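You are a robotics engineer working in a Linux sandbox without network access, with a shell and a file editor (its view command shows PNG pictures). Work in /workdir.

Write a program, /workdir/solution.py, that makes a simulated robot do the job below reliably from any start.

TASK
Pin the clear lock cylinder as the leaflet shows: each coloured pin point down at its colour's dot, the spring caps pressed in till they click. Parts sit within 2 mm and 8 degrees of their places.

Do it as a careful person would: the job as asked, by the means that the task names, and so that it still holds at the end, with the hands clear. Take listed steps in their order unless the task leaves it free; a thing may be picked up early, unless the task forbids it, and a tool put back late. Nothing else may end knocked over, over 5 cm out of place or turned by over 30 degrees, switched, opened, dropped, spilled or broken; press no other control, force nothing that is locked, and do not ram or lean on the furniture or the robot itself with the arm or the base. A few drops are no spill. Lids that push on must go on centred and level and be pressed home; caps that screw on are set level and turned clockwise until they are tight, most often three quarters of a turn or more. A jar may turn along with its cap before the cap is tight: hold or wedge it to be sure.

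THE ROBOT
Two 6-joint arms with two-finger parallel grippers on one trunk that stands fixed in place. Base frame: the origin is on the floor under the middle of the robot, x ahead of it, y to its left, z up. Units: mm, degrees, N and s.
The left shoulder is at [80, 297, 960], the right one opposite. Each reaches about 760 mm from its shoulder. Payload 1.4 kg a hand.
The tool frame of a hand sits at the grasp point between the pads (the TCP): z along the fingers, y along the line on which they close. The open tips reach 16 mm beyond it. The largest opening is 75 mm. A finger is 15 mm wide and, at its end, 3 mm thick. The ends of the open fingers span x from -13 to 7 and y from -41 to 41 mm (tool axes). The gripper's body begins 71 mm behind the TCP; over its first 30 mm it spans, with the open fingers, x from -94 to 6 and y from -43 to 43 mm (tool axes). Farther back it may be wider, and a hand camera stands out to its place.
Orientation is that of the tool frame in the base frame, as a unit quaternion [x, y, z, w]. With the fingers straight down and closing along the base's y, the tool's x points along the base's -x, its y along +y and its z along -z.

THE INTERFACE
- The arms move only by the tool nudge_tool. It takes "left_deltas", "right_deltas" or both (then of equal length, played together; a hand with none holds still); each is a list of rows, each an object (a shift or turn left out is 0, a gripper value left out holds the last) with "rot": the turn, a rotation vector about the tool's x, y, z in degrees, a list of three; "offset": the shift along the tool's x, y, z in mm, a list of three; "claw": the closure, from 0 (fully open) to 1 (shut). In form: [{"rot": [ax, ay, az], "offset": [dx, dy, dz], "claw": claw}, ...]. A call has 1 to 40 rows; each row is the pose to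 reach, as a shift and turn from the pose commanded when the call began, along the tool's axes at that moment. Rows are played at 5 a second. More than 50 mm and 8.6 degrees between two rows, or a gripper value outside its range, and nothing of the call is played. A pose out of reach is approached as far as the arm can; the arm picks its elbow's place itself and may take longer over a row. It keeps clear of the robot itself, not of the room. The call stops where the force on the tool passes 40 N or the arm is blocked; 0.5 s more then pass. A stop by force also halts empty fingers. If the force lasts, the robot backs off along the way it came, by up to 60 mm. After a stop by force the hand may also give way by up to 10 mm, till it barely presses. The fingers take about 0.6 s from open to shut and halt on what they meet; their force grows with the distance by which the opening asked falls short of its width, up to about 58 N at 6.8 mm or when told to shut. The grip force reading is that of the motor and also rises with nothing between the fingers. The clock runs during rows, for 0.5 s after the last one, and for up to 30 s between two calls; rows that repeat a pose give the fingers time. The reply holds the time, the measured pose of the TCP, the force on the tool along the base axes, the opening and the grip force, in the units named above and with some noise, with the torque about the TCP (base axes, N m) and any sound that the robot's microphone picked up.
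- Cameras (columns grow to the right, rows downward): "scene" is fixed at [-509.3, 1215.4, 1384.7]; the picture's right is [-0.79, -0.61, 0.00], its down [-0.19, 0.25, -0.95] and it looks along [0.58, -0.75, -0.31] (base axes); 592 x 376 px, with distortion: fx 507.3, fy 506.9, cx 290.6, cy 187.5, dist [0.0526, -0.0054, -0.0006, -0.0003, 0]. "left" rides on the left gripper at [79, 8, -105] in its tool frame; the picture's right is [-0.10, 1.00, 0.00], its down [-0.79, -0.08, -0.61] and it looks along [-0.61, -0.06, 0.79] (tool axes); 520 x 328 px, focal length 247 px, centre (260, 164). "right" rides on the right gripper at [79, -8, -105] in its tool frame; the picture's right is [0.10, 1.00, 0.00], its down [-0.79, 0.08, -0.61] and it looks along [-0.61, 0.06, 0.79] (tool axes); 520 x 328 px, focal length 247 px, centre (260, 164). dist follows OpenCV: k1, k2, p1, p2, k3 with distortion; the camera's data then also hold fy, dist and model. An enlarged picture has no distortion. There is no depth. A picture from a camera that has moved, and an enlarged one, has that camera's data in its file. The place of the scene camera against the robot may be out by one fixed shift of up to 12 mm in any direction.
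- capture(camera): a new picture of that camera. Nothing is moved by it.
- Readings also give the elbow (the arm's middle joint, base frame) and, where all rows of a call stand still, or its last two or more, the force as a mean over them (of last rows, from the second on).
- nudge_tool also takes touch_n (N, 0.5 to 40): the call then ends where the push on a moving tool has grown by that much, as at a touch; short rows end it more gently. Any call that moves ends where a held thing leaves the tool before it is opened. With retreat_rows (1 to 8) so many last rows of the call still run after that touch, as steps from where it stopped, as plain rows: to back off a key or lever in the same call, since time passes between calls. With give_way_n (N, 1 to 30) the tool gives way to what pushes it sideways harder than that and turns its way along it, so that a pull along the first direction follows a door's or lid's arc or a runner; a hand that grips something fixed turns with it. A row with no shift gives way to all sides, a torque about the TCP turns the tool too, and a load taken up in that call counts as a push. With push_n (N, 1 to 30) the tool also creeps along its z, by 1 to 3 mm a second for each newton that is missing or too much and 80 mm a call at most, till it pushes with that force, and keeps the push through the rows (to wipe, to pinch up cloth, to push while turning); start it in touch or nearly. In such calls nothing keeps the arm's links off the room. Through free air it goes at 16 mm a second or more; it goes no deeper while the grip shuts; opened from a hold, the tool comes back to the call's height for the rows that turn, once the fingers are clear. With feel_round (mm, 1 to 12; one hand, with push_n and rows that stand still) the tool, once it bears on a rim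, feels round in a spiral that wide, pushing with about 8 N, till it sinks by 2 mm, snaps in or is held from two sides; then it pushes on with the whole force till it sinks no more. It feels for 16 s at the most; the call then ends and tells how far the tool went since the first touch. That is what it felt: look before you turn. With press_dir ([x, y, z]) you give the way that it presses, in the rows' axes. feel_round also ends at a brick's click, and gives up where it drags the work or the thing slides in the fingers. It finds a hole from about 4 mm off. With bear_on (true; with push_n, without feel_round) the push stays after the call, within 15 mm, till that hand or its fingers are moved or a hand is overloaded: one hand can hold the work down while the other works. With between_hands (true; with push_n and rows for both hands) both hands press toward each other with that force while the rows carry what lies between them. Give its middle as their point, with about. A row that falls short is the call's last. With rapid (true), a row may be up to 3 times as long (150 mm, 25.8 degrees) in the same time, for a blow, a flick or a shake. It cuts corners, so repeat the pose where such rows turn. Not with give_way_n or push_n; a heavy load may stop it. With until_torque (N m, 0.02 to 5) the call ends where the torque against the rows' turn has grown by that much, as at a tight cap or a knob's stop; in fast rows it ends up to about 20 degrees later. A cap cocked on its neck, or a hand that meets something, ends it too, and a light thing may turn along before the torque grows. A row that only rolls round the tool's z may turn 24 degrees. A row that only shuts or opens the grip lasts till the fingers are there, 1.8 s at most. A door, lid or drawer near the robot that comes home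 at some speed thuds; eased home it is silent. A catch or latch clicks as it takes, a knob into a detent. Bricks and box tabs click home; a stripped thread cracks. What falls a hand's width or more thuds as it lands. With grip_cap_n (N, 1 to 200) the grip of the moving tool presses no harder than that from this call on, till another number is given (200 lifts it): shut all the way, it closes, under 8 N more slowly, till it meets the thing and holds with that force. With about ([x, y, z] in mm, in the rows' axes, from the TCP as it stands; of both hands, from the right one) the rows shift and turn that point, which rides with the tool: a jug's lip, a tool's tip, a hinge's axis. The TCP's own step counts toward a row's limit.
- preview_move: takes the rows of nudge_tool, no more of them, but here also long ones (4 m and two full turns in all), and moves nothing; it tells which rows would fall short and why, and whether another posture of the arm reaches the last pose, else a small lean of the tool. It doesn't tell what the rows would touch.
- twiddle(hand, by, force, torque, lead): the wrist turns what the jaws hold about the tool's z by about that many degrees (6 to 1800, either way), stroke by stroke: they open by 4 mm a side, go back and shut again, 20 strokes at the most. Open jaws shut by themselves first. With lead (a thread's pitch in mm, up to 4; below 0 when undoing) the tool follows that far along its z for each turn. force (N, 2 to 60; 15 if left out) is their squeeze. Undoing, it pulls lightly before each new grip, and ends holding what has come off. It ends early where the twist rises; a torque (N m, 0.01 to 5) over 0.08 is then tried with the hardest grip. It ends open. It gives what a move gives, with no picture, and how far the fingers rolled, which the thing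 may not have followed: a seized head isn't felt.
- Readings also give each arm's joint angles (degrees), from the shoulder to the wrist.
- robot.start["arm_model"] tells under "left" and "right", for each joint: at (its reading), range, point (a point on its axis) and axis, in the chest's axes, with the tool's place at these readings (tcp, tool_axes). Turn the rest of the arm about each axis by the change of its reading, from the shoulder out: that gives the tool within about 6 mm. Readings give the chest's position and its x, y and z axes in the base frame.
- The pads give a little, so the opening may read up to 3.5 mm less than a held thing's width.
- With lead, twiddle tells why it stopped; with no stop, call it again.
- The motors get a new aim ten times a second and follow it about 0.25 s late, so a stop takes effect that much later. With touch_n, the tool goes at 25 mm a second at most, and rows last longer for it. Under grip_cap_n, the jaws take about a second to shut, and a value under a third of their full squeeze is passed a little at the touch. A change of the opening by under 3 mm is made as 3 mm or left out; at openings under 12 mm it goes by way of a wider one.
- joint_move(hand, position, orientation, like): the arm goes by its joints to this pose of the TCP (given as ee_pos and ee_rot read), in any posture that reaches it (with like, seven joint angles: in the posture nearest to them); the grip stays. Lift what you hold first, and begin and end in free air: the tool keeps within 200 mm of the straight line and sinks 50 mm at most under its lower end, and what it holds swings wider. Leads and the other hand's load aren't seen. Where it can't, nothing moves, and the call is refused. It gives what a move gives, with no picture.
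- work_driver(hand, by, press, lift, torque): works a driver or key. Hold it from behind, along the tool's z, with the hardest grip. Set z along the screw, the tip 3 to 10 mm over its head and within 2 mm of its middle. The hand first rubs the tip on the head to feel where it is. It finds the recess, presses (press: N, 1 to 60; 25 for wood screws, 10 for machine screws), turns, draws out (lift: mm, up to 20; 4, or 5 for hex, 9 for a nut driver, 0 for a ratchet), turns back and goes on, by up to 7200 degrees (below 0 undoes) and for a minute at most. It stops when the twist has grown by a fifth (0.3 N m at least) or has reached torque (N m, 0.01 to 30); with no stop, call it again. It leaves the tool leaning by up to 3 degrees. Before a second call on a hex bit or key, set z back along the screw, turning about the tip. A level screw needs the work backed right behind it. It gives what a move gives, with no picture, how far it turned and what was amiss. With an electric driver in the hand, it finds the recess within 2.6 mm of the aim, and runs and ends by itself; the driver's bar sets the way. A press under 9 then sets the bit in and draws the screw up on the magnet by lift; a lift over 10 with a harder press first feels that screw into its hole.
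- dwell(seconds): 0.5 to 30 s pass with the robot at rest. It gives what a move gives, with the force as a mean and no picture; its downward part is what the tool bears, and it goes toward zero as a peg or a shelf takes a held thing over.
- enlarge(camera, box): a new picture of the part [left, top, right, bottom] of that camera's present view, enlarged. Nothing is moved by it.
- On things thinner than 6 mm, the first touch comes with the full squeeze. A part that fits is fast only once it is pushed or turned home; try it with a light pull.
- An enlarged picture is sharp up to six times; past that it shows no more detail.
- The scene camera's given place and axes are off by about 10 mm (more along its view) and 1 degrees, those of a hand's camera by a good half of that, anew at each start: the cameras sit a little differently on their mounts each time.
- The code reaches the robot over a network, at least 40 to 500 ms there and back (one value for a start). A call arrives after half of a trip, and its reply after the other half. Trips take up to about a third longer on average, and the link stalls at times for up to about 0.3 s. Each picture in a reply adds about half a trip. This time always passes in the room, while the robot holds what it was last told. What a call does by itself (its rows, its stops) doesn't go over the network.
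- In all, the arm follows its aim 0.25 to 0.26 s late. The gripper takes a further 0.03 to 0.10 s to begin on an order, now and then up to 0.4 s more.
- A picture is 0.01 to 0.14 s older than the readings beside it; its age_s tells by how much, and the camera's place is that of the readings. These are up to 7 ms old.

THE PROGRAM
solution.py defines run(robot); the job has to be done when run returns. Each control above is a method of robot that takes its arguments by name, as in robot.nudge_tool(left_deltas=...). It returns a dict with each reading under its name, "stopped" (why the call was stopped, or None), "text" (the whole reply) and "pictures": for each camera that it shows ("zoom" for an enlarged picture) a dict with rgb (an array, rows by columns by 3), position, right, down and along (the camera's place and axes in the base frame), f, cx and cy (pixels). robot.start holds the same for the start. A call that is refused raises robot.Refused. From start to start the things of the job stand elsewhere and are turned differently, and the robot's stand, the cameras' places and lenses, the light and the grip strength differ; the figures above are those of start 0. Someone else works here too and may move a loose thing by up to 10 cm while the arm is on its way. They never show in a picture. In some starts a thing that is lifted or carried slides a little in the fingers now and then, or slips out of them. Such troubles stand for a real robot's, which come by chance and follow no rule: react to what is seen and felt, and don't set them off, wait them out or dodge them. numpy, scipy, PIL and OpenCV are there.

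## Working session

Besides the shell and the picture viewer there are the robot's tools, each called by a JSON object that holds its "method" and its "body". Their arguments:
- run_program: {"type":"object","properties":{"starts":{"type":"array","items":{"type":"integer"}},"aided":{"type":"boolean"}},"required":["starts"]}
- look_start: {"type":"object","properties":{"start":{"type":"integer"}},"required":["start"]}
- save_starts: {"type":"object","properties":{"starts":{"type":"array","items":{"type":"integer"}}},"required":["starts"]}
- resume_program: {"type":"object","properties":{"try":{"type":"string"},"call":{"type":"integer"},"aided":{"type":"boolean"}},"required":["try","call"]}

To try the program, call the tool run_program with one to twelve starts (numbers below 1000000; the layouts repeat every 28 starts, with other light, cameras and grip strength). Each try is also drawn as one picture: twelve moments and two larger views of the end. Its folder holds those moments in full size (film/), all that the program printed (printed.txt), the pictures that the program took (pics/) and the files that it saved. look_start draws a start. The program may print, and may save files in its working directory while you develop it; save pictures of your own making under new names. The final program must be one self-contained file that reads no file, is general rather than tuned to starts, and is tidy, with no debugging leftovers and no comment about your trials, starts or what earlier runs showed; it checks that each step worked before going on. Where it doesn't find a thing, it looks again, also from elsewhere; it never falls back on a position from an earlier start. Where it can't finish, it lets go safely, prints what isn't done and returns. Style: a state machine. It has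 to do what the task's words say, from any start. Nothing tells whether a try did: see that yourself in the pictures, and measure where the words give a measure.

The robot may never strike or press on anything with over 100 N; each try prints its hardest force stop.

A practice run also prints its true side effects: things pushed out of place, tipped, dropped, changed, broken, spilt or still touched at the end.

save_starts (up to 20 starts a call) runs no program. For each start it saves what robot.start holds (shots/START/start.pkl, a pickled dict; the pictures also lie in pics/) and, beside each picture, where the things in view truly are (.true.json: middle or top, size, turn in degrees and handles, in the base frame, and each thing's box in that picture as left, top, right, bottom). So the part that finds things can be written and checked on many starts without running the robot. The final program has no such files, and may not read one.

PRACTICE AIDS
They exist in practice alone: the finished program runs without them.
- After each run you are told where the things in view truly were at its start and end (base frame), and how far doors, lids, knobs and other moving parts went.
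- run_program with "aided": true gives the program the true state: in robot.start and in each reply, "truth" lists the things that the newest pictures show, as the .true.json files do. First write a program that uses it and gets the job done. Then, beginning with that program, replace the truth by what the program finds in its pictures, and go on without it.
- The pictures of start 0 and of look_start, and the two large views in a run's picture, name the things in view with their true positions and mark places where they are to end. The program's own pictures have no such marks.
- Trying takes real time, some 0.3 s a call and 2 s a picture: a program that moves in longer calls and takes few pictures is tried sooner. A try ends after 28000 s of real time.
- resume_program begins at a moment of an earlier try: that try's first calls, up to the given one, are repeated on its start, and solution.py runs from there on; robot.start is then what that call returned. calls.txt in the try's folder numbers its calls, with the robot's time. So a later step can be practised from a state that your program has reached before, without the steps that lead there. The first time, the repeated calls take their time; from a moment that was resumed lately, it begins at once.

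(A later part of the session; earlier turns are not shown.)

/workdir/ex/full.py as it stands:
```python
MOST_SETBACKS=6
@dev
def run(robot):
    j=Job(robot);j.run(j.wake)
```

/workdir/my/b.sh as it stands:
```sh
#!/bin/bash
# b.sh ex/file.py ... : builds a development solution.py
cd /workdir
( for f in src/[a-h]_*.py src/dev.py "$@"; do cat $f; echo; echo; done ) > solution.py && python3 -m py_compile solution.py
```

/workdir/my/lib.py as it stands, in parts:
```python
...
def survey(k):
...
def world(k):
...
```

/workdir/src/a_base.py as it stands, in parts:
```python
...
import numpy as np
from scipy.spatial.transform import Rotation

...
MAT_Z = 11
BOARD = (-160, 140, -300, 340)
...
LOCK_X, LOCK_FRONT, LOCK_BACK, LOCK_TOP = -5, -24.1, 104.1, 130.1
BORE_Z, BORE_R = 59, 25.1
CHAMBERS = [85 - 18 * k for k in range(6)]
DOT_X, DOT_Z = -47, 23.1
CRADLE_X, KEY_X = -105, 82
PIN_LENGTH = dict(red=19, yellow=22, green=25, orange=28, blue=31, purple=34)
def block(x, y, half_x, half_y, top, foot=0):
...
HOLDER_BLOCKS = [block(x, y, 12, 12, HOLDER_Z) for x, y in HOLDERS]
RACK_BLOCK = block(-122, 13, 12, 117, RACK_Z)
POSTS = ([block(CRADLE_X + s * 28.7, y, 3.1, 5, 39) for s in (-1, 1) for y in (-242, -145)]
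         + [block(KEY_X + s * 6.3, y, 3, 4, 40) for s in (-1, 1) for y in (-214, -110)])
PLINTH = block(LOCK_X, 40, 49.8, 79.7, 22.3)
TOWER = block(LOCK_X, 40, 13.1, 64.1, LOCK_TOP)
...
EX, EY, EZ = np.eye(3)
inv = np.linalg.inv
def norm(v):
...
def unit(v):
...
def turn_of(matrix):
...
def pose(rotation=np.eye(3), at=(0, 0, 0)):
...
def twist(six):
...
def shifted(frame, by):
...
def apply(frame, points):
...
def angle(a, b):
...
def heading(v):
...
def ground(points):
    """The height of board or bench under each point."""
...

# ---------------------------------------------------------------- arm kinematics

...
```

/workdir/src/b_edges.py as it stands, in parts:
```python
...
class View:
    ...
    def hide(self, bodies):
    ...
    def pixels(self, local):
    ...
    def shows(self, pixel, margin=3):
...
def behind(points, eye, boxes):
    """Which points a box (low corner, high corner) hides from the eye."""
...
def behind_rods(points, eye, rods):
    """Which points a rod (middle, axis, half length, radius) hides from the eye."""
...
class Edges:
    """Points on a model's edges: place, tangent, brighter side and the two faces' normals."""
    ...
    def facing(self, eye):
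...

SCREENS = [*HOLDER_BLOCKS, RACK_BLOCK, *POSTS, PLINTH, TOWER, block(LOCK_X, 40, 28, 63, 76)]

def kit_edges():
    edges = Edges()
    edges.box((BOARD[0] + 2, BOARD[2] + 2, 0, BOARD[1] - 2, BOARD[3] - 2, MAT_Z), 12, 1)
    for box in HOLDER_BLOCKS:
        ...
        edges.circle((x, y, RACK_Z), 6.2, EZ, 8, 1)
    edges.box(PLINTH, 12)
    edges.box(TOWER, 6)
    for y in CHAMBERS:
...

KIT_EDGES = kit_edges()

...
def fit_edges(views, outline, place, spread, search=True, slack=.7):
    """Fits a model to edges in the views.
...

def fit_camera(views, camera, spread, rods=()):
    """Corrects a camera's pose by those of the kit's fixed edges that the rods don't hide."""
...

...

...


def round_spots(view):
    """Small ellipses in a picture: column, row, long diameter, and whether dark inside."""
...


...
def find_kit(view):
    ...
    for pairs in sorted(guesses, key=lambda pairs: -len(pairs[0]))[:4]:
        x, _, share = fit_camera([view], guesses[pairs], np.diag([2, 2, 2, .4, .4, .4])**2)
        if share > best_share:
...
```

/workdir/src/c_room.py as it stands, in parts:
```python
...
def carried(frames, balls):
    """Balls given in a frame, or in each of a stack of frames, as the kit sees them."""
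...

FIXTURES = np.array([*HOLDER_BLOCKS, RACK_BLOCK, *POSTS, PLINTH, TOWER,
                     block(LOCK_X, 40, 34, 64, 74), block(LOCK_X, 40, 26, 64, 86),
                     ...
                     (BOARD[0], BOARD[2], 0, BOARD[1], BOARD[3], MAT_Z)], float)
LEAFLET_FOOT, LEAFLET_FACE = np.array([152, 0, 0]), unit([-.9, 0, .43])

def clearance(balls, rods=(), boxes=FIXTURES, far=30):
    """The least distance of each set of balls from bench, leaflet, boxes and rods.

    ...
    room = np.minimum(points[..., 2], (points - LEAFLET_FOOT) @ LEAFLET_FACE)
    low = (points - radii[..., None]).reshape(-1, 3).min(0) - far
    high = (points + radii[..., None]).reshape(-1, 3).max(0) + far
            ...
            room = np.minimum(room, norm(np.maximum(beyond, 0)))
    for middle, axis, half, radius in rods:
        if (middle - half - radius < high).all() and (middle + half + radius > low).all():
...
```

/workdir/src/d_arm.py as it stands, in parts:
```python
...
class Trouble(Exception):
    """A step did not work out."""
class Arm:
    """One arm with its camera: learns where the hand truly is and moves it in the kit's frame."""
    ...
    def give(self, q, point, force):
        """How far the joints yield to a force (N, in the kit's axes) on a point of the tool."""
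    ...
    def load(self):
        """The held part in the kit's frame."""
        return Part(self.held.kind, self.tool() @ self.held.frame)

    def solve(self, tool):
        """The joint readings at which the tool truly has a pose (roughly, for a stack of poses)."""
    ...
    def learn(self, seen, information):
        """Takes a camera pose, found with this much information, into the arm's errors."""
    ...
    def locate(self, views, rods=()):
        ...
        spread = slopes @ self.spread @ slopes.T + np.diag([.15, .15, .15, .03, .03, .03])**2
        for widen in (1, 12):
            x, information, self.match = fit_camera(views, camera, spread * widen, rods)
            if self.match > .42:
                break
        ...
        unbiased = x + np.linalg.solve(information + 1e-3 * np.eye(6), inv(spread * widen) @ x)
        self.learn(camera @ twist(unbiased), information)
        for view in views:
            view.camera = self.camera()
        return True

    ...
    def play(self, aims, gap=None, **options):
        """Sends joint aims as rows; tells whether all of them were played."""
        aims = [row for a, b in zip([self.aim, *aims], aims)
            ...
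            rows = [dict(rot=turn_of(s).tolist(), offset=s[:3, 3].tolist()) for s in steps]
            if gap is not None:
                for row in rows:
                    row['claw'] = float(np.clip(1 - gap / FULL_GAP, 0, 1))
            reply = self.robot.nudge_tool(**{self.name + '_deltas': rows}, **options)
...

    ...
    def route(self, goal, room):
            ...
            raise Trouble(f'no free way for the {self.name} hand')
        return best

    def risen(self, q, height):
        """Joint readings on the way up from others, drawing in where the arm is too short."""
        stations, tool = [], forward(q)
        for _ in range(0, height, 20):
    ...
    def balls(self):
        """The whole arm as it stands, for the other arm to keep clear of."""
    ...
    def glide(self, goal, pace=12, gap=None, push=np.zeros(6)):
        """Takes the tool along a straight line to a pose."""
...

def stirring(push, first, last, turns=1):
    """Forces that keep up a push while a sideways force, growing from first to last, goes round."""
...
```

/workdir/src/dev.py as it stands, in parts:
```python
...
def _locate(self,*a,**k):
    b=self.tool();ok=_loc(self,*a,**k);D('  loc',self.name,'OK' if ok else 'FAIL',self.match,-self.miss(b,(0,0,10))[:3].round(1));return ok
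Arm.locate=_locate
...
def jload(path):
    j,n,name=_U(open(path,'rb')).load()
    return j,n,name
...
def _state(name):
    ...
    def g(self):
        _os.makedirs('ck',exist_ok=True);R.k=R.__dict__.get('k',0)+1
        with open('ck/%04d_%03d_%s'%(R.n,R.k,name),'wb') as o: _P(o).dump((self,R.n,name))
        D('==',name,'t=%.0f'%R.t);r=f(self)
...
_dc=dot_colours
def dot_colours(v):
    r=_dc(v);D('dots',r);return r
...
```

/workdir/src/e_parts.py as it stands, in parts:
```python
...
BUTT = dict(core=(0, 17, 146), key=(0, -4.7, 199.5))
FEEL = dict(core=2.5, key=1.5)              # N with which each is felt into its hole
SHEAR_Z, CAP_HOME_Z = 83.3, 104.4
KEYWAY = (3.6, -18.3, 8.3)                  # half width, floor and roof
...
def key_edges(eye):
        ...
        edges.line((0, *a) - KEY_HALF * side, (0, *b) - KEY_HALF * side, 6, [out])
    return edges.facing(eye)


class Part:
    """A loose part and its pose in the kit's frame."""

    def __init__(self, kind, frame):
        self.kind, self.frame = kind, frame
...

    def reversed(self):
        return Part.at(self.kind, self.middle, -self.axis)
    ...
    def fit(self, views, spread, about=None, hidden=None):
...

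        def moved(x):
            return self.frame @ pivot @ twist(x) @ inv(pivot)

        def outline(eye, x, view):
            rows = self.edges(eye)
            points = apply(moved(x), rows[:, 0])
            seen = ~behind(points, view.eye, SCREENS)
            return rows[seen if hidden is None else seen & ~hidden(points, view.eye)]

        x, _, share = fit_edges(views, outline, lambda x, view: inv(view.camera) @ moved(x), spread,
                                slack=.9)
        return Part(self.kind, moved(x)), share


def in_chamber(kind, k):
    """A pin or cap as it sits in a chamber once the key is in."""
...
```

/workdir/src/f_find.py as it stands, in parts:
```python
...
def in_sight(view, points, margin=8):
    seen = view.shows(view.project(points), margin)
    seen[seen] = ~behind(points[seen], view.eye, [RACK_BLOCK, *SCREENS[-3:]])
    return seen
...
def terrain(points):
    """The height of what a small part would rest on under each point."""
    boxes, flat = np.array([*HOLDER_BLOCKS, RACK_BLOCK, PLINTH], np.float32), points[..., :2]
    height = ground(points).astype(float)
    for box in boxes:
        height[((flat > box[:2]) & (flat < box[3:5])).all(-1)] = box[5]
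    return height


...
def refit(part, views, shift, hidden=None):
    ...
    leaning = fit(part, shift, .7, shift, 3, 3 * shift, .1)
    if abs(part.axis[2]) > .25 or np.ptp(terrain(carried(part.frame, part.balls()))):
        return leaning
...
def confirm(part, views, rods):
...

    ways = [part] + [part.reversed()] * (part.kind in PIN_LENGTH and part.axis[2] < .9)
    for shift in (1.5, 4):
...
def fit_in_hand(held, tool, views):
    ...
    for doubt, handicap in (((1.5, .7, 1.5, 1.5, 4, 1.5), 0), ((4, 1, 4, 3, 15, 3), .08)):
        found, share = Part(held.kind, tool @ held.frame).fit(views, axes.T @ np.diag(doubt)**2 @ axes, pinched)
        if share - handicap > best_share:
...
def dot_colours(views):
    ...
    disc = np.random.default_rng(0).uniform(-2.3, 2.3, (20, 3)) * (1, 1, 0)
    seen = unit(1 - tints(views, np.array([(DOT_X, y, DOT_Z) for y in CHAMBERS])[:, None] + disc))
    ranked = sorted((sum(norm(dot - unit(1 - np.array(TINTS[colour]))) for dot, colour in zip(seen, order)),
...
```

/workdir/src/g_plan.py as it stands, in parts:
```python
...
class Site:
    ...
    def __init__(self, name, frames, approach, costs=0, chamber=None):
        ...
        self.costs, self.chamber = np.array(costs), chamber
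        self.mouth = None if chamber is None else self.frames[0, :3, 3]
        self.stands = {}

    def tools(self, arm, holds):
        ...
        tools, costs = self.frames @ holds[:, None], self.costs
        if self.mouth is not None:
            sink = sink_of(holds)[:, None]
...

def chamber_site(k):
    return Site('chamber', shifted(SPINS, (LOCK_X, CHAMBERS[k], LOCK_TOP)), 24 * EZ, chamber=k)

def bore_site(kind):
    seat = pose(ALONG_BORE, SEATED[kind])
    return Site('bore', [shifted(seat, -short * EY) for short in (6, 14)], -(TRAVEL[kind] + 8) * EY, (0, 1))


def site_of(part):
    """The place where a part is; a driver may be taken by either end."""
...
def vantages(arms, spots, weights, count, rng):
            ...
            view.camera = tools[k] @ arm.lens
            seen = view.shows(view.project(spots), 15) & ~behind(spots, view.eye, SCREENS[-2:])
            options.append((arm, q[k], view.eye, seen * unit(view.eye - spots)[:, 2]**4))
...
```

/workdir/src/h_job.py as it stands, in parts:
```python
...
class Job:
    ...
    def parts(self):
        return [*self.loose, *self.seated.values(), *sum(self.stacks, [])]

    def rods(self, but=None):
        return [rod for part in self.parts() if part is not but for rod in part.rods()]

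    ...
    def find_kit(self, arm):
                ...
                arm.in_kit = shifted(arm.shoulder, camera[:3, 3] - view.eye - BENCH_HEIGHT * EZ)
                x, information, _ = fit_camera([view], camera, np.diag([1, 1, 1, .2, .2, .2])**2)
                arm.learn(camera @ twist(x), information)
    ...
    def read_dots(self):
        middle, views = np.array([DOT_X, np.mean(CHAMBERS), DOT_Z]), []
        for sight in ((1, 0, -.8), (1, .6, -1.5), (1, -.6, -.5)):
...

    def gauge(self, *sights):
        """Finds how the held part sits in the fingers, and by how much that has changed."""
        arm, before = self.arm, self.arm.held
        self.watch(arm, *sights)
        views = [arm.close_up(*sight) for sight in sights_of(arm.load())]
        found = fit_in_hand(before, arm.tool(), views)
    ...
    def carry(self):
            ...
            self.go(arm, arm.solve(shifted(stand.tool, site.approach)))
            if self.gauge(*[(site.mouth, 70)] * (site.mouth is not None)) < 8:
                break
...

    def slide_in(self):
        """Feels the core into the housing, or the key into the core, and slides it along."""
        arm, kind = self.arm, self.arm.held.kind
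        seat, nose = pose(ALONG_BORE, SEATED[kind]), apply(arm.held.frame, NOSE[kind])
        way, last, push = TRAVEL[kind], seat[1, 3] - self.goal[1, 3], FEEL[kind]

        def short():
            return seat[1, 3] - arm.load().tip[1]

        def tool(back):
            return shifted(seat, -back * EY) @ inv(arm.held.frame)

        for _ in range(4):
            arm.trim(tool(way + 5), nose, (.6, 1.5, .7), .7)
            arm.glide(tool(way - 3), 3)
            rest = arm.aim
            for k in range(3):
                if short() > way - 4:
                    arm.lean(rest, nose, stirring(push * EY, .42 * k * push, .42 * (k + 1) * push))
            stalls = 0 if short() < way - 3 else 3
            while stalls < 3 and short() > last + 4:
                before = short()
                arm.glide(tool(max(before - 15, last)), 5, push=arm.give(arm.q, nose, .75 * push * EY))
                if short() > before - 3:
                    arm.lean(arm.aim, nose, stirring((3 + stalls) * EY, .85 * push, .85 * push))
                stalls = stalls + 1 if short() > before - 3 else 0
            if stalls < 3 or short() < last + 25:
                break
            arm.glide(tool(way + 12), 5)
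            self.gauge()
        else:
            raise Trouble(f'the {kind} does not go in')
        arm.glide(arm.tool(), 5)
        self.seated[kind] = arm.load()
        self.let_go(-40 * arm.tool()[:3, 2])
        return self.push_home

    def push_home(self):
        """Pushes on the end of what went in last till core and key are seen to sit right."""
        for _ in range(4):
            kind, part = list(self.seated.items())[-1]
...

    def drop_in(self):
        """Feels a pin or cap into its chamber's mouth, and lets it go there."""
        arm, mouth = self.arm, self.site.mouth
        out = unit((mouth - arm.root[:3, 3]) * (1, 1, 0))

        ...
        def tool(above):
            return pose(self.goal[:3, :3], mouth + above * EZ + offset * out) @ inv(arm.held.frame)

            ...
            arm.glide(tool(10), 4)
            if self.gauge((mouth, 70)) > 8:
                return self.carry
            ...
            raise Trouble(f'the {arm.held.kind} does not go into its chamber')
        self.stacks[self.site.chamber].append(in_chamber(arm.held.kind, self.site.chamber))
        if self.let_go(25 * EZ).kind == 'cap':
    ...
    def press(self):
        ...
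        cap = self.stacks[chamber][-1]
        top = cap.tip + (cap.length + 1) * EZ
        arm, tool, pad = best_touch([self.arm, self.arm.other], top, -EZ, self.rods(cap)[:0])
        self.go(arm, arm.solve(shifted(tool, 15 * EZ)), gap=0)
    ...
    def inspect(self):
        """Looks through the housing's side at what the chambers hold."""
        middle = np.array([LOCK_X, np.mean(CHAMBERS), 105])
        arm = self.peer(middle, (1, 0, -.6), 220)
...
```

```bash
cd /workdir; export OMP_NUM_THREADS=1 OPENBLAS_NUM_THREADS=1
cat > my/ed.py <<'E'
def ed(f,*pairs):
    f='/workdir/src/'+f if '/' not in f else f
    s=open(f).read()
    for a,b in zip(pairs[::2],pairs[1::2]):
        if isinstance(a,tuple):
            i=s.index(a[0]);j=len(s) if a[1] is None else s.index(a[1],i);s=s[:i]+b+s[j:]
        else:
            assert s.count(a)==1,(f,s.count(a),a)
            s=s.replace(a,b)
    open(f,'w').write(s)
E
python3 - <<'E'
exec(open('/workdir/my/ed.py').read())
ed('a_base.py','''# ---------------------------------------------------------------- arm kinematics''','''class Lock:
    """The housing stands loose on the mat. Its frame is the kit's, moved as far as it has slid."""

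    frame = pose()

    @classmethod
    def slid(cls, x, y, yaw):
        middle = pose(at=LOCK_MIDDLE)
        return cls.frame @ middle @ twist([x, y, 0, 0, 0, yaw]) @ inv(middle)

    @classmethod
    def to_kit(cls, points):
        return apply(cls.frame, points)

    @classmethod
    def from_kit(cls, points):
        return apply(inv(cls.frame), points)


# ---------------------------------------------------------------- arm kinematics''',
"BORE_Z, BORE_R = 59, 25.1\n","LOCK_MIDDLE = np.array([LOCK_X, 40, 0])\nBORE_Z, BORE_R = 59, 25.1\n")
ed('b_edges.py',("SCREENS = [","    edges.box((BOARD[0]"),'''def screened(points, eye, boxes=(*HOLDER_BLOCKS, RACK_BLOCK, *POSTS)):
    """Which points the lock or the board's fixtures hide from the eye."""
    housing = PLINTH, TOWER, block(LOCK_X, 40, 28, 63, 76)
    return behind(points, eye, boxes) | behind(Lock.from_kit(points), Lock.from_kit(eye), housing)


def board_edges():
    edges = Edges()
''',
'''    edges.box(PLINTH, 12)
''','''    return edges


def lock_edges():
    edges = Edges()
    edges.box(PLINTH, 12)
''',
"KIT_EDGES = kit_edges()","BOARD_EDGES, LOCK_EDGES = board_edges(), lock_edges()",
("def fit_camera(","def round_spots"),'''def fit_camera(views, camera, spread, rods=(), slip=.3):
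    """Corrects a camera's pose by those edges of board and lock that the rods don't hide.

    The lock may have slid by about slip mm. Returns what fit_edges does, and the lock's frame.
    """
    of_lock = [copy.copy(view) for view in views]

    def model(x, view):
        return Lock.slid(*x[6:]) if view in of_lock else pose()

    def place(x, view):
        return inv(camera @ twist(x[:6])) @ model(x, view)

    def outline(eye, x, view):
        rows = (LOCK_EDGES if view in of_lock else BOARD_EDGES).facing(eye)
        rows = rows[view.shows(view.pixels(apply(place(x, view), rows[:, 0])))]
        points, eye = apply(model(x, view), rows[:, 0]), apply(model(x, view), eye)
        return rows[~screened(points, eye) & ~behind_rods(points, eye, rods)]

    sliding = np.diag([slip, slip, slip / 2])**2
    x, both, share = fit_edges(views + of_lock, outline, place, block_diag(spread, sliding))
    information = both[:6, :6] - both[:6, 6:] @ np.linalg.solve(both[6:, 6:] + inv(sliding), both[6:, :6])
    return x[:6], information, share, Lock.slid(*x[6:])


''',
"x, _, share = fit_camera([view], guesses","x, _, share, _ = fit_camera([view], guesses")
ed('a_base.py',"from scipy.spatial","from scipy.linalg import block_diag\nfrom scipy.spatial")
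ed('c_room.py',("FIXTURES = ","LEAFLET_FOOT, LEAFLET_FACE ="),'''FIXTURES = [*HOLDER_BLOCKS, RACK_BLOCK, *POSTS, *[block(CRADLE_X, y, 30, 5, 17) for y in (-242, -145)],
            (BOARD[0], BOARD[2], 0, BOARD[1], BOARD[3], MAT_Z)]
HOUSING = [PLINTH, TOWER, block(LOCK_X, 40, 34, 64, 74), block(LOCK_X, 40, 26, 64, 86)]
''',
("    low = (points - radii","    for middle, axis, half, radius in rods:"),'''    for local, group in ((Lock.from_kit(points).astype(np.float32), HOUSING), (points, boxes)):
        low = (local - radii[..., None]).reshape(-1, 3).min(0) - far
        high = (local + radii[..., None]).reshape(-1, 3).max(0) + far
        for box in np.asarray(group, np.float32):
            if (box[:3] < high).all() and (box[3:] > low).all():
                beyond = np.maximum(box[:3] - local, local - box[3:])
                room = np.minimum(room, norm(np.maximum(beyond, 0)))
''',"from bench, leaflet, boxes","from bench, leaflet, lock, boxes")
ed('d_arm.py',"x, information, self.match = fit_camera(views, camera, spread * widen, rods)","x, information, self.match, lock = fit_camera(views, camera, spread * widen, rods, .3 * widen)",
"        self.learn(camera @ twist(unbiased), information)\n","        self.learn(camera @ twist(unbiased), information)\n        Lock.frame = lock\n",
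'''            if gap is not None:
                for row in rows:
''','''            if gap is not None and first + 40 >= len(aims):
                for row in rows[-3:]:
''',
'"""Sends joint aims as rows; tells whether all of them were played."""','"""Sends joint aims as rows, the fingers going to gap at the end; tells whether all were played."""',
("def stirring(",None),'''def sweeping(push, toward):
    """Forces that keep up a push while a sideways force grows, weaving from side to side."""
    share = np.linspace(0, 1, 13)[:, None]
    weave = .6 * np.sin(5 * np.pi * share) * np.cross(unit(push), toward)
    return [*(push + (.3 + .7 * share) * (toward + weave)), 1.5 * push, 1.5 * push]
''',"    return best\n\n\n\ndef sw","    return best\n\n\ndef sw")
ed('e_parts.py',"~behind(points, view.eye, SCREENS)","~screened(points, view.eye)",
"    def reversed(self):",'''    def moved(self, frame):
        return Part(self.kind, frame @ self.frame)

    def reversed(self):''',
'''        def moved(x):
            return self.frame @ pivot''','''        def tried(x):
            return self.frame @ pivot''',"apply(moved(x), rows","apply(tried(x), rows","@ moved(x), spread","@ tried(x), spread","Part(self.kind, moved(x))","Part(self.kind, tried(x))",
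'"""A loose part and its pose in the kit\'s frame."""','"""A part and its pose: in the kit\'s frame while loose, the tool\'s while held, then the lock\'s."""')
ed('f_find.py',"~behind(points[seen], view.eye, [RACK_BLOCK, *SCREENS[-3:]])","~screened(points[seen], view.eye, [RACK_BLOCK])",
("    boxes, flat = np.array([*HOLDER_BLOCKS","    return height"),'''    height = ground(points).astype(float)
    for local, boxes in ((points, [*HOLDER_BLOCKS, RACK_BLOCK]), (Lock.from_kit(points), [PLINTH])):
        for box in boxes:
            height[((local[..., :2] > box[:2]) & (local[..., :2] < box[3:5])).all(-1)] = box[5]
''',"np.array([(DOT_X, y, DOT_Z) for y in CHAMBERS])[:, None]","Lock.to_kit([(DOT_X, y, DOT_Z) for y in CHAMBERS])[:, None]",
"ways = [part] + [part.reversed()] * (part.kind in PIN_LENGTH and part.axis[2] < .9)","ways = [part, part.reversed()] if part.kind in PIN_LENGTH and part.axis[2] < .9 else [part]",
("        found, share = Part(held.kind, tool @ held.frame).fit(","def dot_colours"),'''        found, share = held.moved(tool).fit(views, axes.T @ np.diag(doubt)**2 @ axes, pinched)
        if share - handicap > best_share:
            best, best_share = found.moved(inv(tool)), share
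        if best_share > .8:
            break
    return best


''')
ed('g_plan.py',"shifted(SPINS, (LOCK_X, CHAMBERS[k], LOCK_TOP))","shifted(SPINS, mouth_of(k))",
"def chamber_site(k):",'''def mouth_of(chamber):
    return Lock.to_kit((LOCK_X, CHAMBERS[chamber], LOCK_TOP))


def seat_of(kind, short=0):
    """The pose of core or key when it is so many millimetres short of home."""
    return Lock.frame @ pose(ALONG_BORE, SEATED[kind] - short * EY)


def chamber_site(k):''',
("    seat = pose(ALONG_BORE, SEATED[kind])\n","def site_of"),'''    return Site('bore', [seat_of(kind, short) for short in (6, 14)],
                (TRAVEL[kind] + 8) * seat_of(kind)[:3, 2], (0, 1))


''',"        self.mouth = None if chamber is None else self.frames[0, :3, 3]\n","","if self.mouth is not None:","if self.name == 'chamber':",
"~behind(spots, view.eye, SCREENS[-2:])","~screened(spots, view.eye, [RACK_BLOCK])")
ed('d_arm.py',"return Part(self.held.kind, self.tool() @ self.held.frame)","return self.held.moved(self.tool())")
ed('h_job.py',"        return [*self.loose, *self.seated.values(), *sum(self.stacks, [])]","        return self.loose + [part.moved(Lock.frame) for part in sum(self.stacks, [*self.seated.values()])]",
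"x, information, _ = fit_camera(","x, information, *_ = fit_camera(",
"np.array([DOT_X, np.mean(CHAMBERS), DOT_Z]), []","Lock.to_kit([DOT_X, np.mean(CHAMBERS), DOT_Z]), []",
"            if self.gauge(*[(site.mouth, 70)] * (site.mouth is not None)) < 8:","            if self.gauge() < 8:",
"    def gauge(self, *sights):","    def gauge(self):",
'''        self.watch(arm, *sights)
        views = [arm.close''','''        if self.site.name == 'chamber':
            self.watch(arm, (mouth_of(self.site.chamber), 70))
        else:
            self.watch(arm)
        views = [arm.close''',
("    def slide_in(self):","    def drop_in"),'''    def slide_in(self):
        """Feels the core into the housing, or the key into the core, and slides it along."""
        arm, kind = self.arm, self.arm.held.kind
        way, last = TRAVEL[kind], (inv(seat_of(kind)) @ self.goal)[2, 3]
        inward = Lock.frame[:3, 1]

        def short():
            return apply(inv(seat_of(kind)), arm.load().tip)[2]

        def tool(back):
            return seat_of(kind, back) @ inv(arm.held.frame)

        def feel(rest, push, sideways):
            toward = unit(arm.miss(tool(short()), nose)[:3])
            arm.lean(rest, nose, sweeping(push * inward, sideways * toward))

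        for _ in range(5):
            nose = apply(arm.held.frame, NOSE[kind])
            arm.trim(tool(way + 4), nose, (.7, 1.5, .8), .8, 4)
            arm.glide(tool(way - 2), 3)
            rest = arm.aim
            for sideways in (1.2, 1.6, 2, 2.4):
                if short() > way - 4:
                    feel(rest, 1.2, sideways)
            stalls = 0 if short() < way - 3 else 3
            while stalls < 3 and short() > last + 4:
                before = short()
                arm.glide(tool(max(before - 20, last)), 5, push=arm.give(arm.q, nose, 1.5 * inward))
                if short() > before - 3:
                    feel(arm.aim, 2 + stalls, 2)
                stalls = stalls + 1 if short() > before - 3 else 0
            if stalls < 3 or short() < last + 25:
                break
            arm.glide(tool(way + 12), 5)
            self.gauge()
        else:
            raise Trouble(f'the {kind} does not go in')
        arm.glide(arm.tool(), 5)
        self.seated[kind] = arm.load().moved(inv(Lock.frame))
        self.let_go(-55 * arm.tool()[:3, 2])
        return self.push_home

    def push_home(self):
        """Pushes on the end of what went in last till core and key are seen to sit right."""
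        for _ in range(4):
            kind, part = list(self.seated.items())[-1]
            end, inward = Lock.to_kit(apply(part.frame, BUTT[kind])), Lock.frame[:3, 1]
            arm, tool, pad = best_touch([self.arm, self.arm.other], end, inward, rods_of(self.loose))
            self.go(arm, arm.solve(shifted(tool, -18 * inward)), gap=0)
            short = SEATED[kind][1] - part.tip[1]
            arm.glide(shifted(tool, (short - 2) * inward), 4, push=arm.give(arm.q, pad, inward))
            arm.lean(arm.aim, pad, np.r_[0:6, 5, 5, 3, 0][:, None] * inward)
            arm.glide(shifted(arm.tool(), -15 * inward), 5)
            self.seated = {kind: Part(kind, pose(ALONG_BORE, SEATED[kind])) for kind in self.seated}
            front = Lock.to_kit([LOCK_X, LOCK_FRONT - 20, BORE_Z])
            views = self.watch(self.peer(front, (1, .8, -1), 190), (front, 100))
            for part in self.seated.values():
                found, _ = part.moved(Lock.frame).fit(views, np.diag([.3, .5, 3, .1, .1, 3])**2)
                part.frame = inv(Lock.frame) @ found.frame
            if all(abs(part.tip[1] - SEATED[kind][1]) < 1.2 for kind, part in self.seated.items()):
                return self.choose
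        raise Trouble(f'the {kind} does not go home')

''',
"        return [rod for part in self.parts() if part is not but for rod in part.rods()]","        return rods_of(part for part in self.parts() if part is not but)",
'''        arm, mouth = self.arm, self.site.mouth
        out = unit((mouth - arm''','''        arm, chamber = self.arm, self.site.chamber
        out = unit((mouth_of(chamber) - arm''',
"mouth + above * EZ","mouth_of(chamber) + above * EZ","self.gauge((mouth, 70))","self.gauge()",
"self.stacks[self.site.chamber].append(in_chamber(arm.held.kind, self.site.chamber))","self.stacks[chamber].append(in_chamber(arm.held.kind, chamber))",
"top = cap.tip + (cap.length + 1) * EZ","top = Lock.to_kit(cap.tip + (cap.length + 1) * EZ)","self.rods(cap)[:0]","rods_of(self.loose)",
"middle = np.array([LOCK_X, np.mean(CHAMBERS), 105])","middle = Lock.to_kit(LOCK_MIDDLE + 105 * EZ)")
ed('e_parts.py',"def in_chamber(",'''def rods_of(parts):
    return [rod for part in parts for rod in part.rods()]


def in_chamber(''',"FEEL = dict(core=2.5, key=1.5)              # N with which each is felt into its hole\n","")
ed('dev.py',"-self.miss(b,(0,0,10))[:3].round(1));return ok","-self.miss(b,(0,0,10))[:3].round(1),'lock',np.r_[(Lock.to_kit(LOCK_MIDDLE)-LOCK_MIDDLE)[:2],turn_of(Lock.frame)[2]].round(1));return ok",
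"dump((self,R.n,name))","dump((self,R.n,name,Lock.frame))","j,n,name=_U(open(path,'rb')).load()","j,n,name,Lock.frame=_U(open(path,'rb')).load()")
E
cat > my/t.py <<'E'
exec(open('/workdir/my/lib.py').read())
for v in views('/workdir/runs/028_start13',20):
    if v.camera is None: continue
    t=time.time();x,I,sh,L=fit_camera([v],v.camera,np.diag([1,1,1,.2,.2,.2])**2,slip=1)
    print(v.n,v.arm,int(v.f),'%.2f'%sh,x.round(1),np.r_[(apply(L,LOCK_MIDDLE)-LOCK_MIDDLE)[:2],turn_of(L)[2]].round(2))
E
python3 my/t.py | awk '$3<300 || $3==493'
```

```text
20 left 246 0.77 [ 0.1 -0.4 -0.  -0.1 -0.  -0. ] [ 0.04 -0.06 -0.05]
27 right 246 0.03 [-0.   0.   0.1 -0.  -0.   0. ] [0. 0. 0.]
29 right 246 0.92 [-0.2 -0.1  0.  -0.   0.   0. ] [ 0.02 -0.48 -0.04]
31 right 246 0.80 [-0.1 -0.   0.1  0.   0.  -0. ] [ 0.   -0.11  0.05]
33 right 246 0.83 [-0.   0.2 -0.   0.  -0.   0. ] [ 0.15 -0.02 -0.01]
35 right 246 0.81 [-0.1 -0.3  0.1 -0.   0.  -0. ] [-0.05 -0.16  0.05]
37 right 246 0.80 [ 0.1 -0.1 -0.  -0.  -0.  -0. ] [-0.06  0.09  0.12]
39 right 246 0.86 [-0.1 -0.2  0.1 -0.   0.  -0. ] [ 0.24 -0.26  0.01]
41 right 246 0.87 [ 0.1  0.1 -0.2 -0.  -0.  -0. ] [ 0.16 -0.04  0.01]
51 left 493 0.90 [-0.1 -0.  -0.1 -0.   0.  -0. ] [ 0.07 -0.12 -0.  ]
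57 left 493 0.87 [-0.3  0.1  0.1  0.   0.  -0. ] [ 0.03 -0.07  0.07]
62 left 493 0.94 [-0.3 -0.   0.1 -0.   0.1 -0. ] [0. 0. 0.]
68 right 493 0.86 [-0.4 -0.   0.5  0.   0.1  0. ] [0. 0. 0.]
73 right 493 0.79 [-0.3 -0.4  0.  -0.1  0.   0. ] [ 0.28 -0.07  0.01]
78 right 493 0.83 [-0.3 -0.2 -0.  -0.   0.   0. ] [-1.29  0.44  0.08]
83 right 493 0.83 [ 0.4  0.1 -0.   0.  -0.  -0. ] [-0.11 -0.1  -0.04]
89 right 493 0.76 [ 0.5  0.2 -0.1  0.  -0.1 -0. ] [ 0.    0.05 -0.01]
94 right 493 0.89 [ 0.1  0.1 -0.1  0.  -0.  -0. ] [0.25 0.19 0.1 ]
99 right 493 0.87 [-0.1 -0.2 -0.1 -0.1  0.  -0. ] [-0.02  0.07  0.1 ]
104 right 493 0.89 [-0.   0.1  0.   0.   0.  -0. ] [0. 0. 0.]
106 right 246 0.90 [-0. -0.  0.  0.  0.  0.] [-0.2  -0.05 -0.08]
109 right 246 0.67 [-0.3  1.4  0.4  0.1  0.   0.1] [-0.29  0.4  -0.09]
118 right 246 0.49 [-0.1 -0.   0.  -0.   0.  -0. ] [-0.54  0.12  0.56]
145 right 246 0.76 [ 0.   0.  -0.1  0.1 -0.   0.1] [0.01 0.17 0.06]
148 right 246 0.75 [-0.   0.3  0.1  0.   0.   0. ] [0. 0. 0.]
161 right 246 0.48 [ 0.1 -0.3  0.3 -0.1 -0.1 -0.1] [0.41 0.84 0.28]
175 right 246 0.46 [ 0.2  0.   0.   0.  -0.1  0. ] [0.17 0.3  0.21]
198 right 246 0.76 [ 0.1  0.2 -0.1  0.  -0.  -0. ] [0.09 0.25 0.08]
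201 right 246 0.90 [-0.1 -0.  -0.1 -0.   0.  -0. ] [0. 0. 0.]
```

```bash
cd /workdir; python3 - <<'E'
exec(open('/workdir/my/ed.py').read())
ed('d_arm.py',"        for widen in (1, 12):","        for widen, enough in ((1, .4), (12, .52)):","if self.match > .42:","if self.match > enough:")
E
my/b.sh ex/full.py
```

```text
(no output)
```

{"method": "run_program", "body": {"starts": [12,13,2,8]}}

```text
start 12: the program ran to its end; ended at 140 s after 102 calls; force stops 0; side effects: none; picture: runs/029_start12/film.png
truly, at the start (base frame, mm): cylinder core middle [425.0, -316.0, 773.0], turned 89.0 degrees; giant key middle [532.0, -181.0, 780.0], turned -90.0 degrees; green key pin middle [293.0, 167.0, 763.0], turned -12.0 degrees; driver pin middle [437.0, 311.0, 761.0], turned 60.0 degrees; purple key pin middle [390.0, 185.0, 768.0], turned -90.0 degrees; driver pin middle [507.0, 248.0, 761.0], turned 123.0 degrees; orange key pin middle [403.0, 363.0, 754.0], turned -76.0 degrees; driver pin middle [494.0, 170.0, 761.0], turned -42.0 degrees; red key pin middle [333.0, 371.0, 750.0], turned -26.0 degrees; driver pin middle [557.0, 272.0, 761.0], turned -125.0 degrees; yellow key pin middle [361.0, 233.0, 762.0], turned -165.0 degrees; driver pin middle [581.0, 202.0, 761.0], turned 20.0 degrees; blue key pin middle [413.0, 256.0, 766.0], turned -113.0 degrees; driver pin middle [533.0, 185.0, 761.0], turned -90.0 degrees; spring cap middle [360.0, 152.0, 758.0], turned 24.0 degrees; spring cap middle [328.0, 76.0, 771.0], turned -90.0 degrees
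truly, at the end (base frame, mm): cylinder core middle [425.0, -316.0, 773.0], turned 89.0 degrees; giant key middle [532.0, -181.0, 780.0], turned -90.0 degrees; green key pin middle [293.0, 167.0, 763.0], turned -12.0 degrees; driver pin middle [437.0, 311.0, 761.0], turned 60.0 degrees; purple key pin middle [390.0, 185.0, 768.0], turned -90.0 degrees; driver pin middle [507.0, 248.0, 761.0], turned 123.0 degrees; orange key pin middle [403.0, 363.0, 754.0], turned -76.0 degrees; driver pin middle [494.0, 170.0, 761.0], turned -42.0 degrees; red key pin middle [333.0, 371.0, 750.0], turned -26.0 degrees; driver pin middle [557.0, 272.0, 761.0], turned -125.0 degrees; yellow key pin middle [361.0, 233.0, 762.0], turned -165.0 degrees; driver pin middle [581.0, 202.0, 761.0], turned 20.0 degrees; blue key pin middle [413.0, 256.0, 766.0], turned -113.0 degrees; driver pin middle [533.0, 185.0, 761.0], turned -90.0 degrees; spring cap middle [360.0, 152.0, 758.0], turned 24.0 degrees; spring cap middle [328.0, 76.0, 771.0], turned -90.0 degrees
CRASH on 0, with gufunc signature (n?,k),(k,m?)->(n?,m?) (size 3 is different from 4)

start 13: the program ran to its end; ended at 154 s after 103 calls; force stops 0; side effects: none; picture: runs/029_start13/film.png
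truly, at the start (base frame, mm): cylinder core middle [395.0, -304.0, 780.0], turned -90.0 degrees; giant key middle [582.0, -281.0, 780.0], turned -90.0 degrees; green key pin middle [382.0, 85.0, 763.0], turned -90.0 degrees; driver pin middle [489.0, 179.0, 761.0], turned -143.0 degrees; purple key pin middle [438.0, 55.0, 768.0], turned 83.0 degrees; driver pin middle [525.0, 140.0, 761.0], turned -90.0 degrees; orange key pin middle [474.0, 226.0, 765.0], turned 48.0 degrees; driver pin middle [498.0, 102.0, 761.0], turned -30.0 degrees; red key pin middle [382.0, 214.0, 760.0], turned -99.0 degrees; driver pin middle [609.0, 238.0, 761.0], turned -63.0 degrees; yellow key pin middle [382.0, 140.0, 762.0], turned -90.0 degrees; driver pin middle [583.0, 140.0, 761.0], turned -90.0 degrees; blue key pin middle [440.0, 140.0, 766.0], turned -90.0 degrees; driver pin middle [601.0, 81.0, 761.0], turned 71.0 degrees; spring cap middle [312.0, 81.0, 747.0], turned 108.0 degrees; spring cap middle [378.0, -24.0, 771.0], turned -90.0 degrees
truly, at the end (base frame, mm): cylinder core middle [395.0, -304.0, 780.0], turned -90.0 degrees; giant key middle [582.0, -281.0, 780.0], turned -90.0 degrees; green key pin middle [382.0, 85.0, 763.0], turned -90.0 degrees; driver pin middle [489.0, 179.0, 761.0], turned -143.0 degrees; purple key pin middle [438.0, 55.0, 768.0], turned 83.0 degrees; driver pin middle [525.0, 140.0, 761.0], turned -90.0 degrees; orange key pin middle [474.0, 226.0, 765.0], turned 48.0 degrees; driver pin middle [498.0, 102.0, 761.0], turned -30.0 degrees; red key pin middle [382.0, 214.0, 760.0], turned -99.0 degrees; driver pin middle [609.0, 238.0, 761.0], turned -63.0 degrees; yellow key pin middle [382.0, 140.0, 762.0], turned -90.0 degrees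; driver pin middle [583.0, 140.0, 761.0], turned -90.0 degrees; blue key pin middle [440.0, 140.0, 766.0], turned -90.0 degrees; driver pin middle [601.0, 81.0, 761.0], turned 71.0 degrees; spring cap middle [312.0, 81.0, 747.0], turned 108.0 degrees; spring cap middle [378.0, -24.0, 771.0], turned -90.0 degrees
CRASH on 0, with gufunc signature (n?,k),(k,m?)->(n?,m?) (size 3 is different from 4)

start 2: the program ran to its end; ended at 192 s after 105 calls; force stops 0; side effects: none; picture: runs/029_start2/film.png
truly, at the start (base frame, mm): cylinder core middle [423.0, -226.0, 775.0], turned 178.0 degrees; giant key middle [632.0, -131.0, 780.0], turned -90.0 degrees; green key pin middle [424.0, 204.0, 763.0], turned 0.0 degrees; driver pin middle [547.0, 328.0, 761.0], turned -47.0 degrees; purple key pin middle [481.0, 195.0, 768.0], turned -157.0 degrees; driver pin middle [543.0, 260.0, 761.0], turned 58.0 degrees; orange key pin middle [451.0, 422.0, 754.0], turned -92.0 degrees; driver pin middle [540.0, 216.0, 761.0], turned -22.0 degrees; red key pin middle [432.0, 345.0, 760.0], turned -90.0 degrees; driver pin middle [603.0, 342.0, 761.0], turned -42.0 degrees; yellow key pin middle [432.0, 290.0, 762.0], turned -90.0 degrees; driver pin middle [676.0, 271.0, 761.0], turned -107.0 degrees; blue key pin middle [516.0, 305.0, 766.0], turned 177.0 degrees; driver pin middle [592.0, 214.0, 761.0], turned 38.0 degrees; spring cap middle [376.0, 160.0, 747.0], turned 173.0 degrees; spring cap middle [428.0, 126.0, 771.0], turned -90.0 degrees
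truly, at the end (base frame, mm): cylinder core middle [423.0, -226.0, 775.0], turned 178.0 degrees; giant key middle [632.0, -131.0, 780.0], turned -90.0 degrees; green key pin middle [424.0, 204.0, 763.0], turned 0.0 degrees; driver pin middle [547.0, 328.0, 761.0], turned -47.0 degrees; purple key pin middle [481.0, 195.0, 768.0], turned -157.0 degrees; driver pin middle [543.0, 260.0, 761.0], turned 58.0 degrees; orange key pin middle [451.0, 422.0, 754.0], turned -92.0 degrees; driver pin middle [540.0, 216.0, 761.0], turned -22.0 degrees; red key pin middle [432.0, 345.0, 760.0], turned -90.0 degrees; driver pin middle [603.0, 342.0, 761.0], turned -42.0 degrees; yellow key pin middle [432.0, 290.0, 762.0], turned -90.0 degrees; driver pin middle [676.0, 271.0, 761.0], turned -107.0 degrees; blue key pin middle [516.0, 305.0, 766.0], turned 177.0 degrees; driver pin middle [592.0, 214.0, 761.0], turned 38.0 degrees; spring cap middle [376.0, 160.0, 747.0], turned 173.0 degrees; spring cap middle [428.0, 126.0, 771.0], turned -90.0 degrees
CRASH on 0, with gufunc signature (n?,k),(k,m?)->(n?,m?) (size 3 is different from 4)

start 8: the program ran to its end; ended at 154 s after 104 calls; force stops 0; side effects: none; picture: runs/029_start8/film.png
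truly, at the start (base frame, mm): cylinder core middle [514.0, -345.0, 777.0], turned 73.0 degrees; giant key middle [582.0, -281.0, 780.0], turned -90.0 degrees; green key pin middle [349.0, 35.0, 763.0], turned 52.0 degrees; driver pin middle [506.0, 190.0, 761.0], turned 109.0 degrees; purple key pin middle [477.0, 106.0, 768.0], turned -77.0 degrees; driver pin middle [496.0, 152.0, 761.0], turned -147.0 degrees; orange key pin middle [432.0, 262.0, 754.0], turned -12.0 degrees; driver pin middle [521.0, 66.0, 761.0], turned -32.0 degrees; red key pin middle [386.0, 214.0, 760.0], turned -163.0 degrees; driver pin middle [584.0, 262.0, 750.0], turned 99.0 degrees; yellow key pin middle [412.0, 157.0, 762.0], turned -179.0 degrees; driver pin middle [562.0, 124.0, 761.0], turned -20.0 degrees; blue key pin middle [440.0, 140.0, 766.0], turned -90.0 degrees; driver pin middle [631.0, 93.0, 761.0], turned 168.0 degrees; spring cap middle [378.0, 18.0, 771.0], turned -90.0 degrees; spring cap middle [308.0, -65.0, 747.0], turned 44.0 degrees
truly, at the end (base frame, mm): cylinder core middle [514.0, -345.0, 777.0], turned 73.0 degrees; giant key middle [582.0, -281.0, 780.0], turned -90.0 degrees; green key pin middle [349.0, 35.0, 763.0], turned 52.0 degrees; driver pin middle [506.0, 190.0, 761.0], turned 109.0 degrees; purple key pin middle [477.0, 106.0, 768.0], turned -77.0 degrees; driver pin middle [496.0, 152.0, 761.0], turned -147.0 degrees; orange key pin middle [432.0, 262.0, 754.0], turned -12.0 degrees; driver pin middle [521.0, 66.0, 761.0], turned -32.0 degrees; red key pin middle [386.0, 214.0, 760.0], turned -163.0 degrees; driver pin middle [584.0, 262.0, 750.0], turned 99.0 degrees; yellow key pin middle [412.0, 157.0, 762.0], turned -179.0 degrees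; driver pin middle [562.0, 124.0, 761.0], turned -20.0 degrees; blue key pin middle [440.0, 140.0, 766.0], turned -90.0 degrees; driver pin middle [631.0, 93.0, 761.0], turned 168.0 degrees; spring cap middle [378.0, 18.0, 771.0], turned -90.0 degrees; spring cap middle [308.0, -65.0, 747.0], turned 44.0 degrees
CRASH on 0, with gufunc signature (n?,k),(k,m?)->(n?,m?) (size 3 is different from 4)
```

```bash
cd /workdir; export OMP_NUM_THREADS=1 OPENBLAS_NUM_THREADS=1; python3 - <<'E'
exec(open('/workdir/my/ed.py').read())
ed('f_find.py',"np.ptp(terrain(carried(part.frame, part.balls())))","np.ptp(terrain(apply(part.frame, part.balls()[:, :3])))")
E
cat > my/mock.py <<'E'
# dry run of the state machine with perfect moves and stubbed vision
exec(open('/workdir/my/lib.py').read())
cv2.setNumThreads(1)
import traceback
def play(self,aims,gap=None,**o):
    N[0]+=1;self.aim=aims[-1];self.q=np.array(aims[-1]);self.lag=np.zeros(6);self.friction=np.full(6,.01)
    assert np.isfinite(aims).all()
    self.reply=dict(self.reply,heard='snap')
    if gap is not None: self.gap=max(gap,J.plan.grip.width-1.5) if ST[0]=='grasp' else gap
    return True
Arm.play=play;Arm.anchor=lambda s:None;Arm.locate=lambda *a,**k:True
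Arm.snap=Arm.panorama=lambda s:V[0];Arm.close_up=lambda s,*a:V[0]
Arm.lean=lambda s,*a:True;Arm.give=lambda s,*a:np.zeros(6)
Part.fit=lambda s,*a,**k:(Part(s.kind,s.frame),.9)
def discord(*a): return np.zeros(1)
def dot_colours(v): return tuple('green purple orange red yellow blue'.split()),1
def find_in_chamber(part,views): return part,.9
for k in map(int,sys.argv[1:]):
    arms,P=world(k);V,_=survey(k);t0=time.time();N=[0];ST=[''];out=[]
    J=Job(arms[0].robot);J.arms=arms;J.loose=P;J.arm=arms[1]
    for a in arms: a.lost=None;a.heard=0
    s=J.read_dots
    while s:
        ST[0]=s.__name__
        try:
            s=s()
            if ST[0]=='choose' and s==J.approach and (J.plan.cost>20 or J.plan.site.name=='mat'): p=J.part;out.append('%s(%d,%d h%d t%d):%s%.0fw%d%s'%(p.kind,*p.middle[:2],heading(p.axis),angle(p.axis,EZ),J.plan.arm.name[0],J.plan.cost,J.plan.grip.width,'>' if J.plan.site.name=='mat' else ''))
        except Trouble as t:
            out.append('[%s: %s]'%(ST[0],t));J.setbacks+=1;s=J.recover if J.setbacks<3 else None
        if len(out)>15: break
    print(k,'%.0fs'%(time.time()-t0),N,len(J.clicked),' | '.join(out),flush=True)
E
python3 my/mock.py 12 & python3 my/mock.py 8; wait
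```

```text
12 3s [71] 0 [slide_in: the core does not go in] | [slide_in: the core does not go in] | [slide_in: the core does not go in]
8 5s [80] 0 core(13,-245 h72 t88):r12w49> | [slide_in: the core does not go in] | [slide_in: the core does not go in] | [slide_in: the core does not go in]
```

```bash
cd /workdir; export OMP_NUM_THREADS=1 OPENBLAS_NUM_THREADS=1; sed -i 's/Arm.lean=lambda s,\*a:True/Arm.lean=lambda s,r,p,f:s.glide(shifted(s.tool(),3*unit(f[-1])))/' my/mock.py
python3 my/mock.py 12 2 & python3 my/mock.py 8 13; wait
```

```text
8 48s [296] 6 core(13,-245 h72 t88):r12w49>
12 56s [288] 6 
13 38s [291] 6 
2 43s [290] 6 
```

```bash
cd /workdir; my/b.sh ex/full.py
```

```text
(no output)
```

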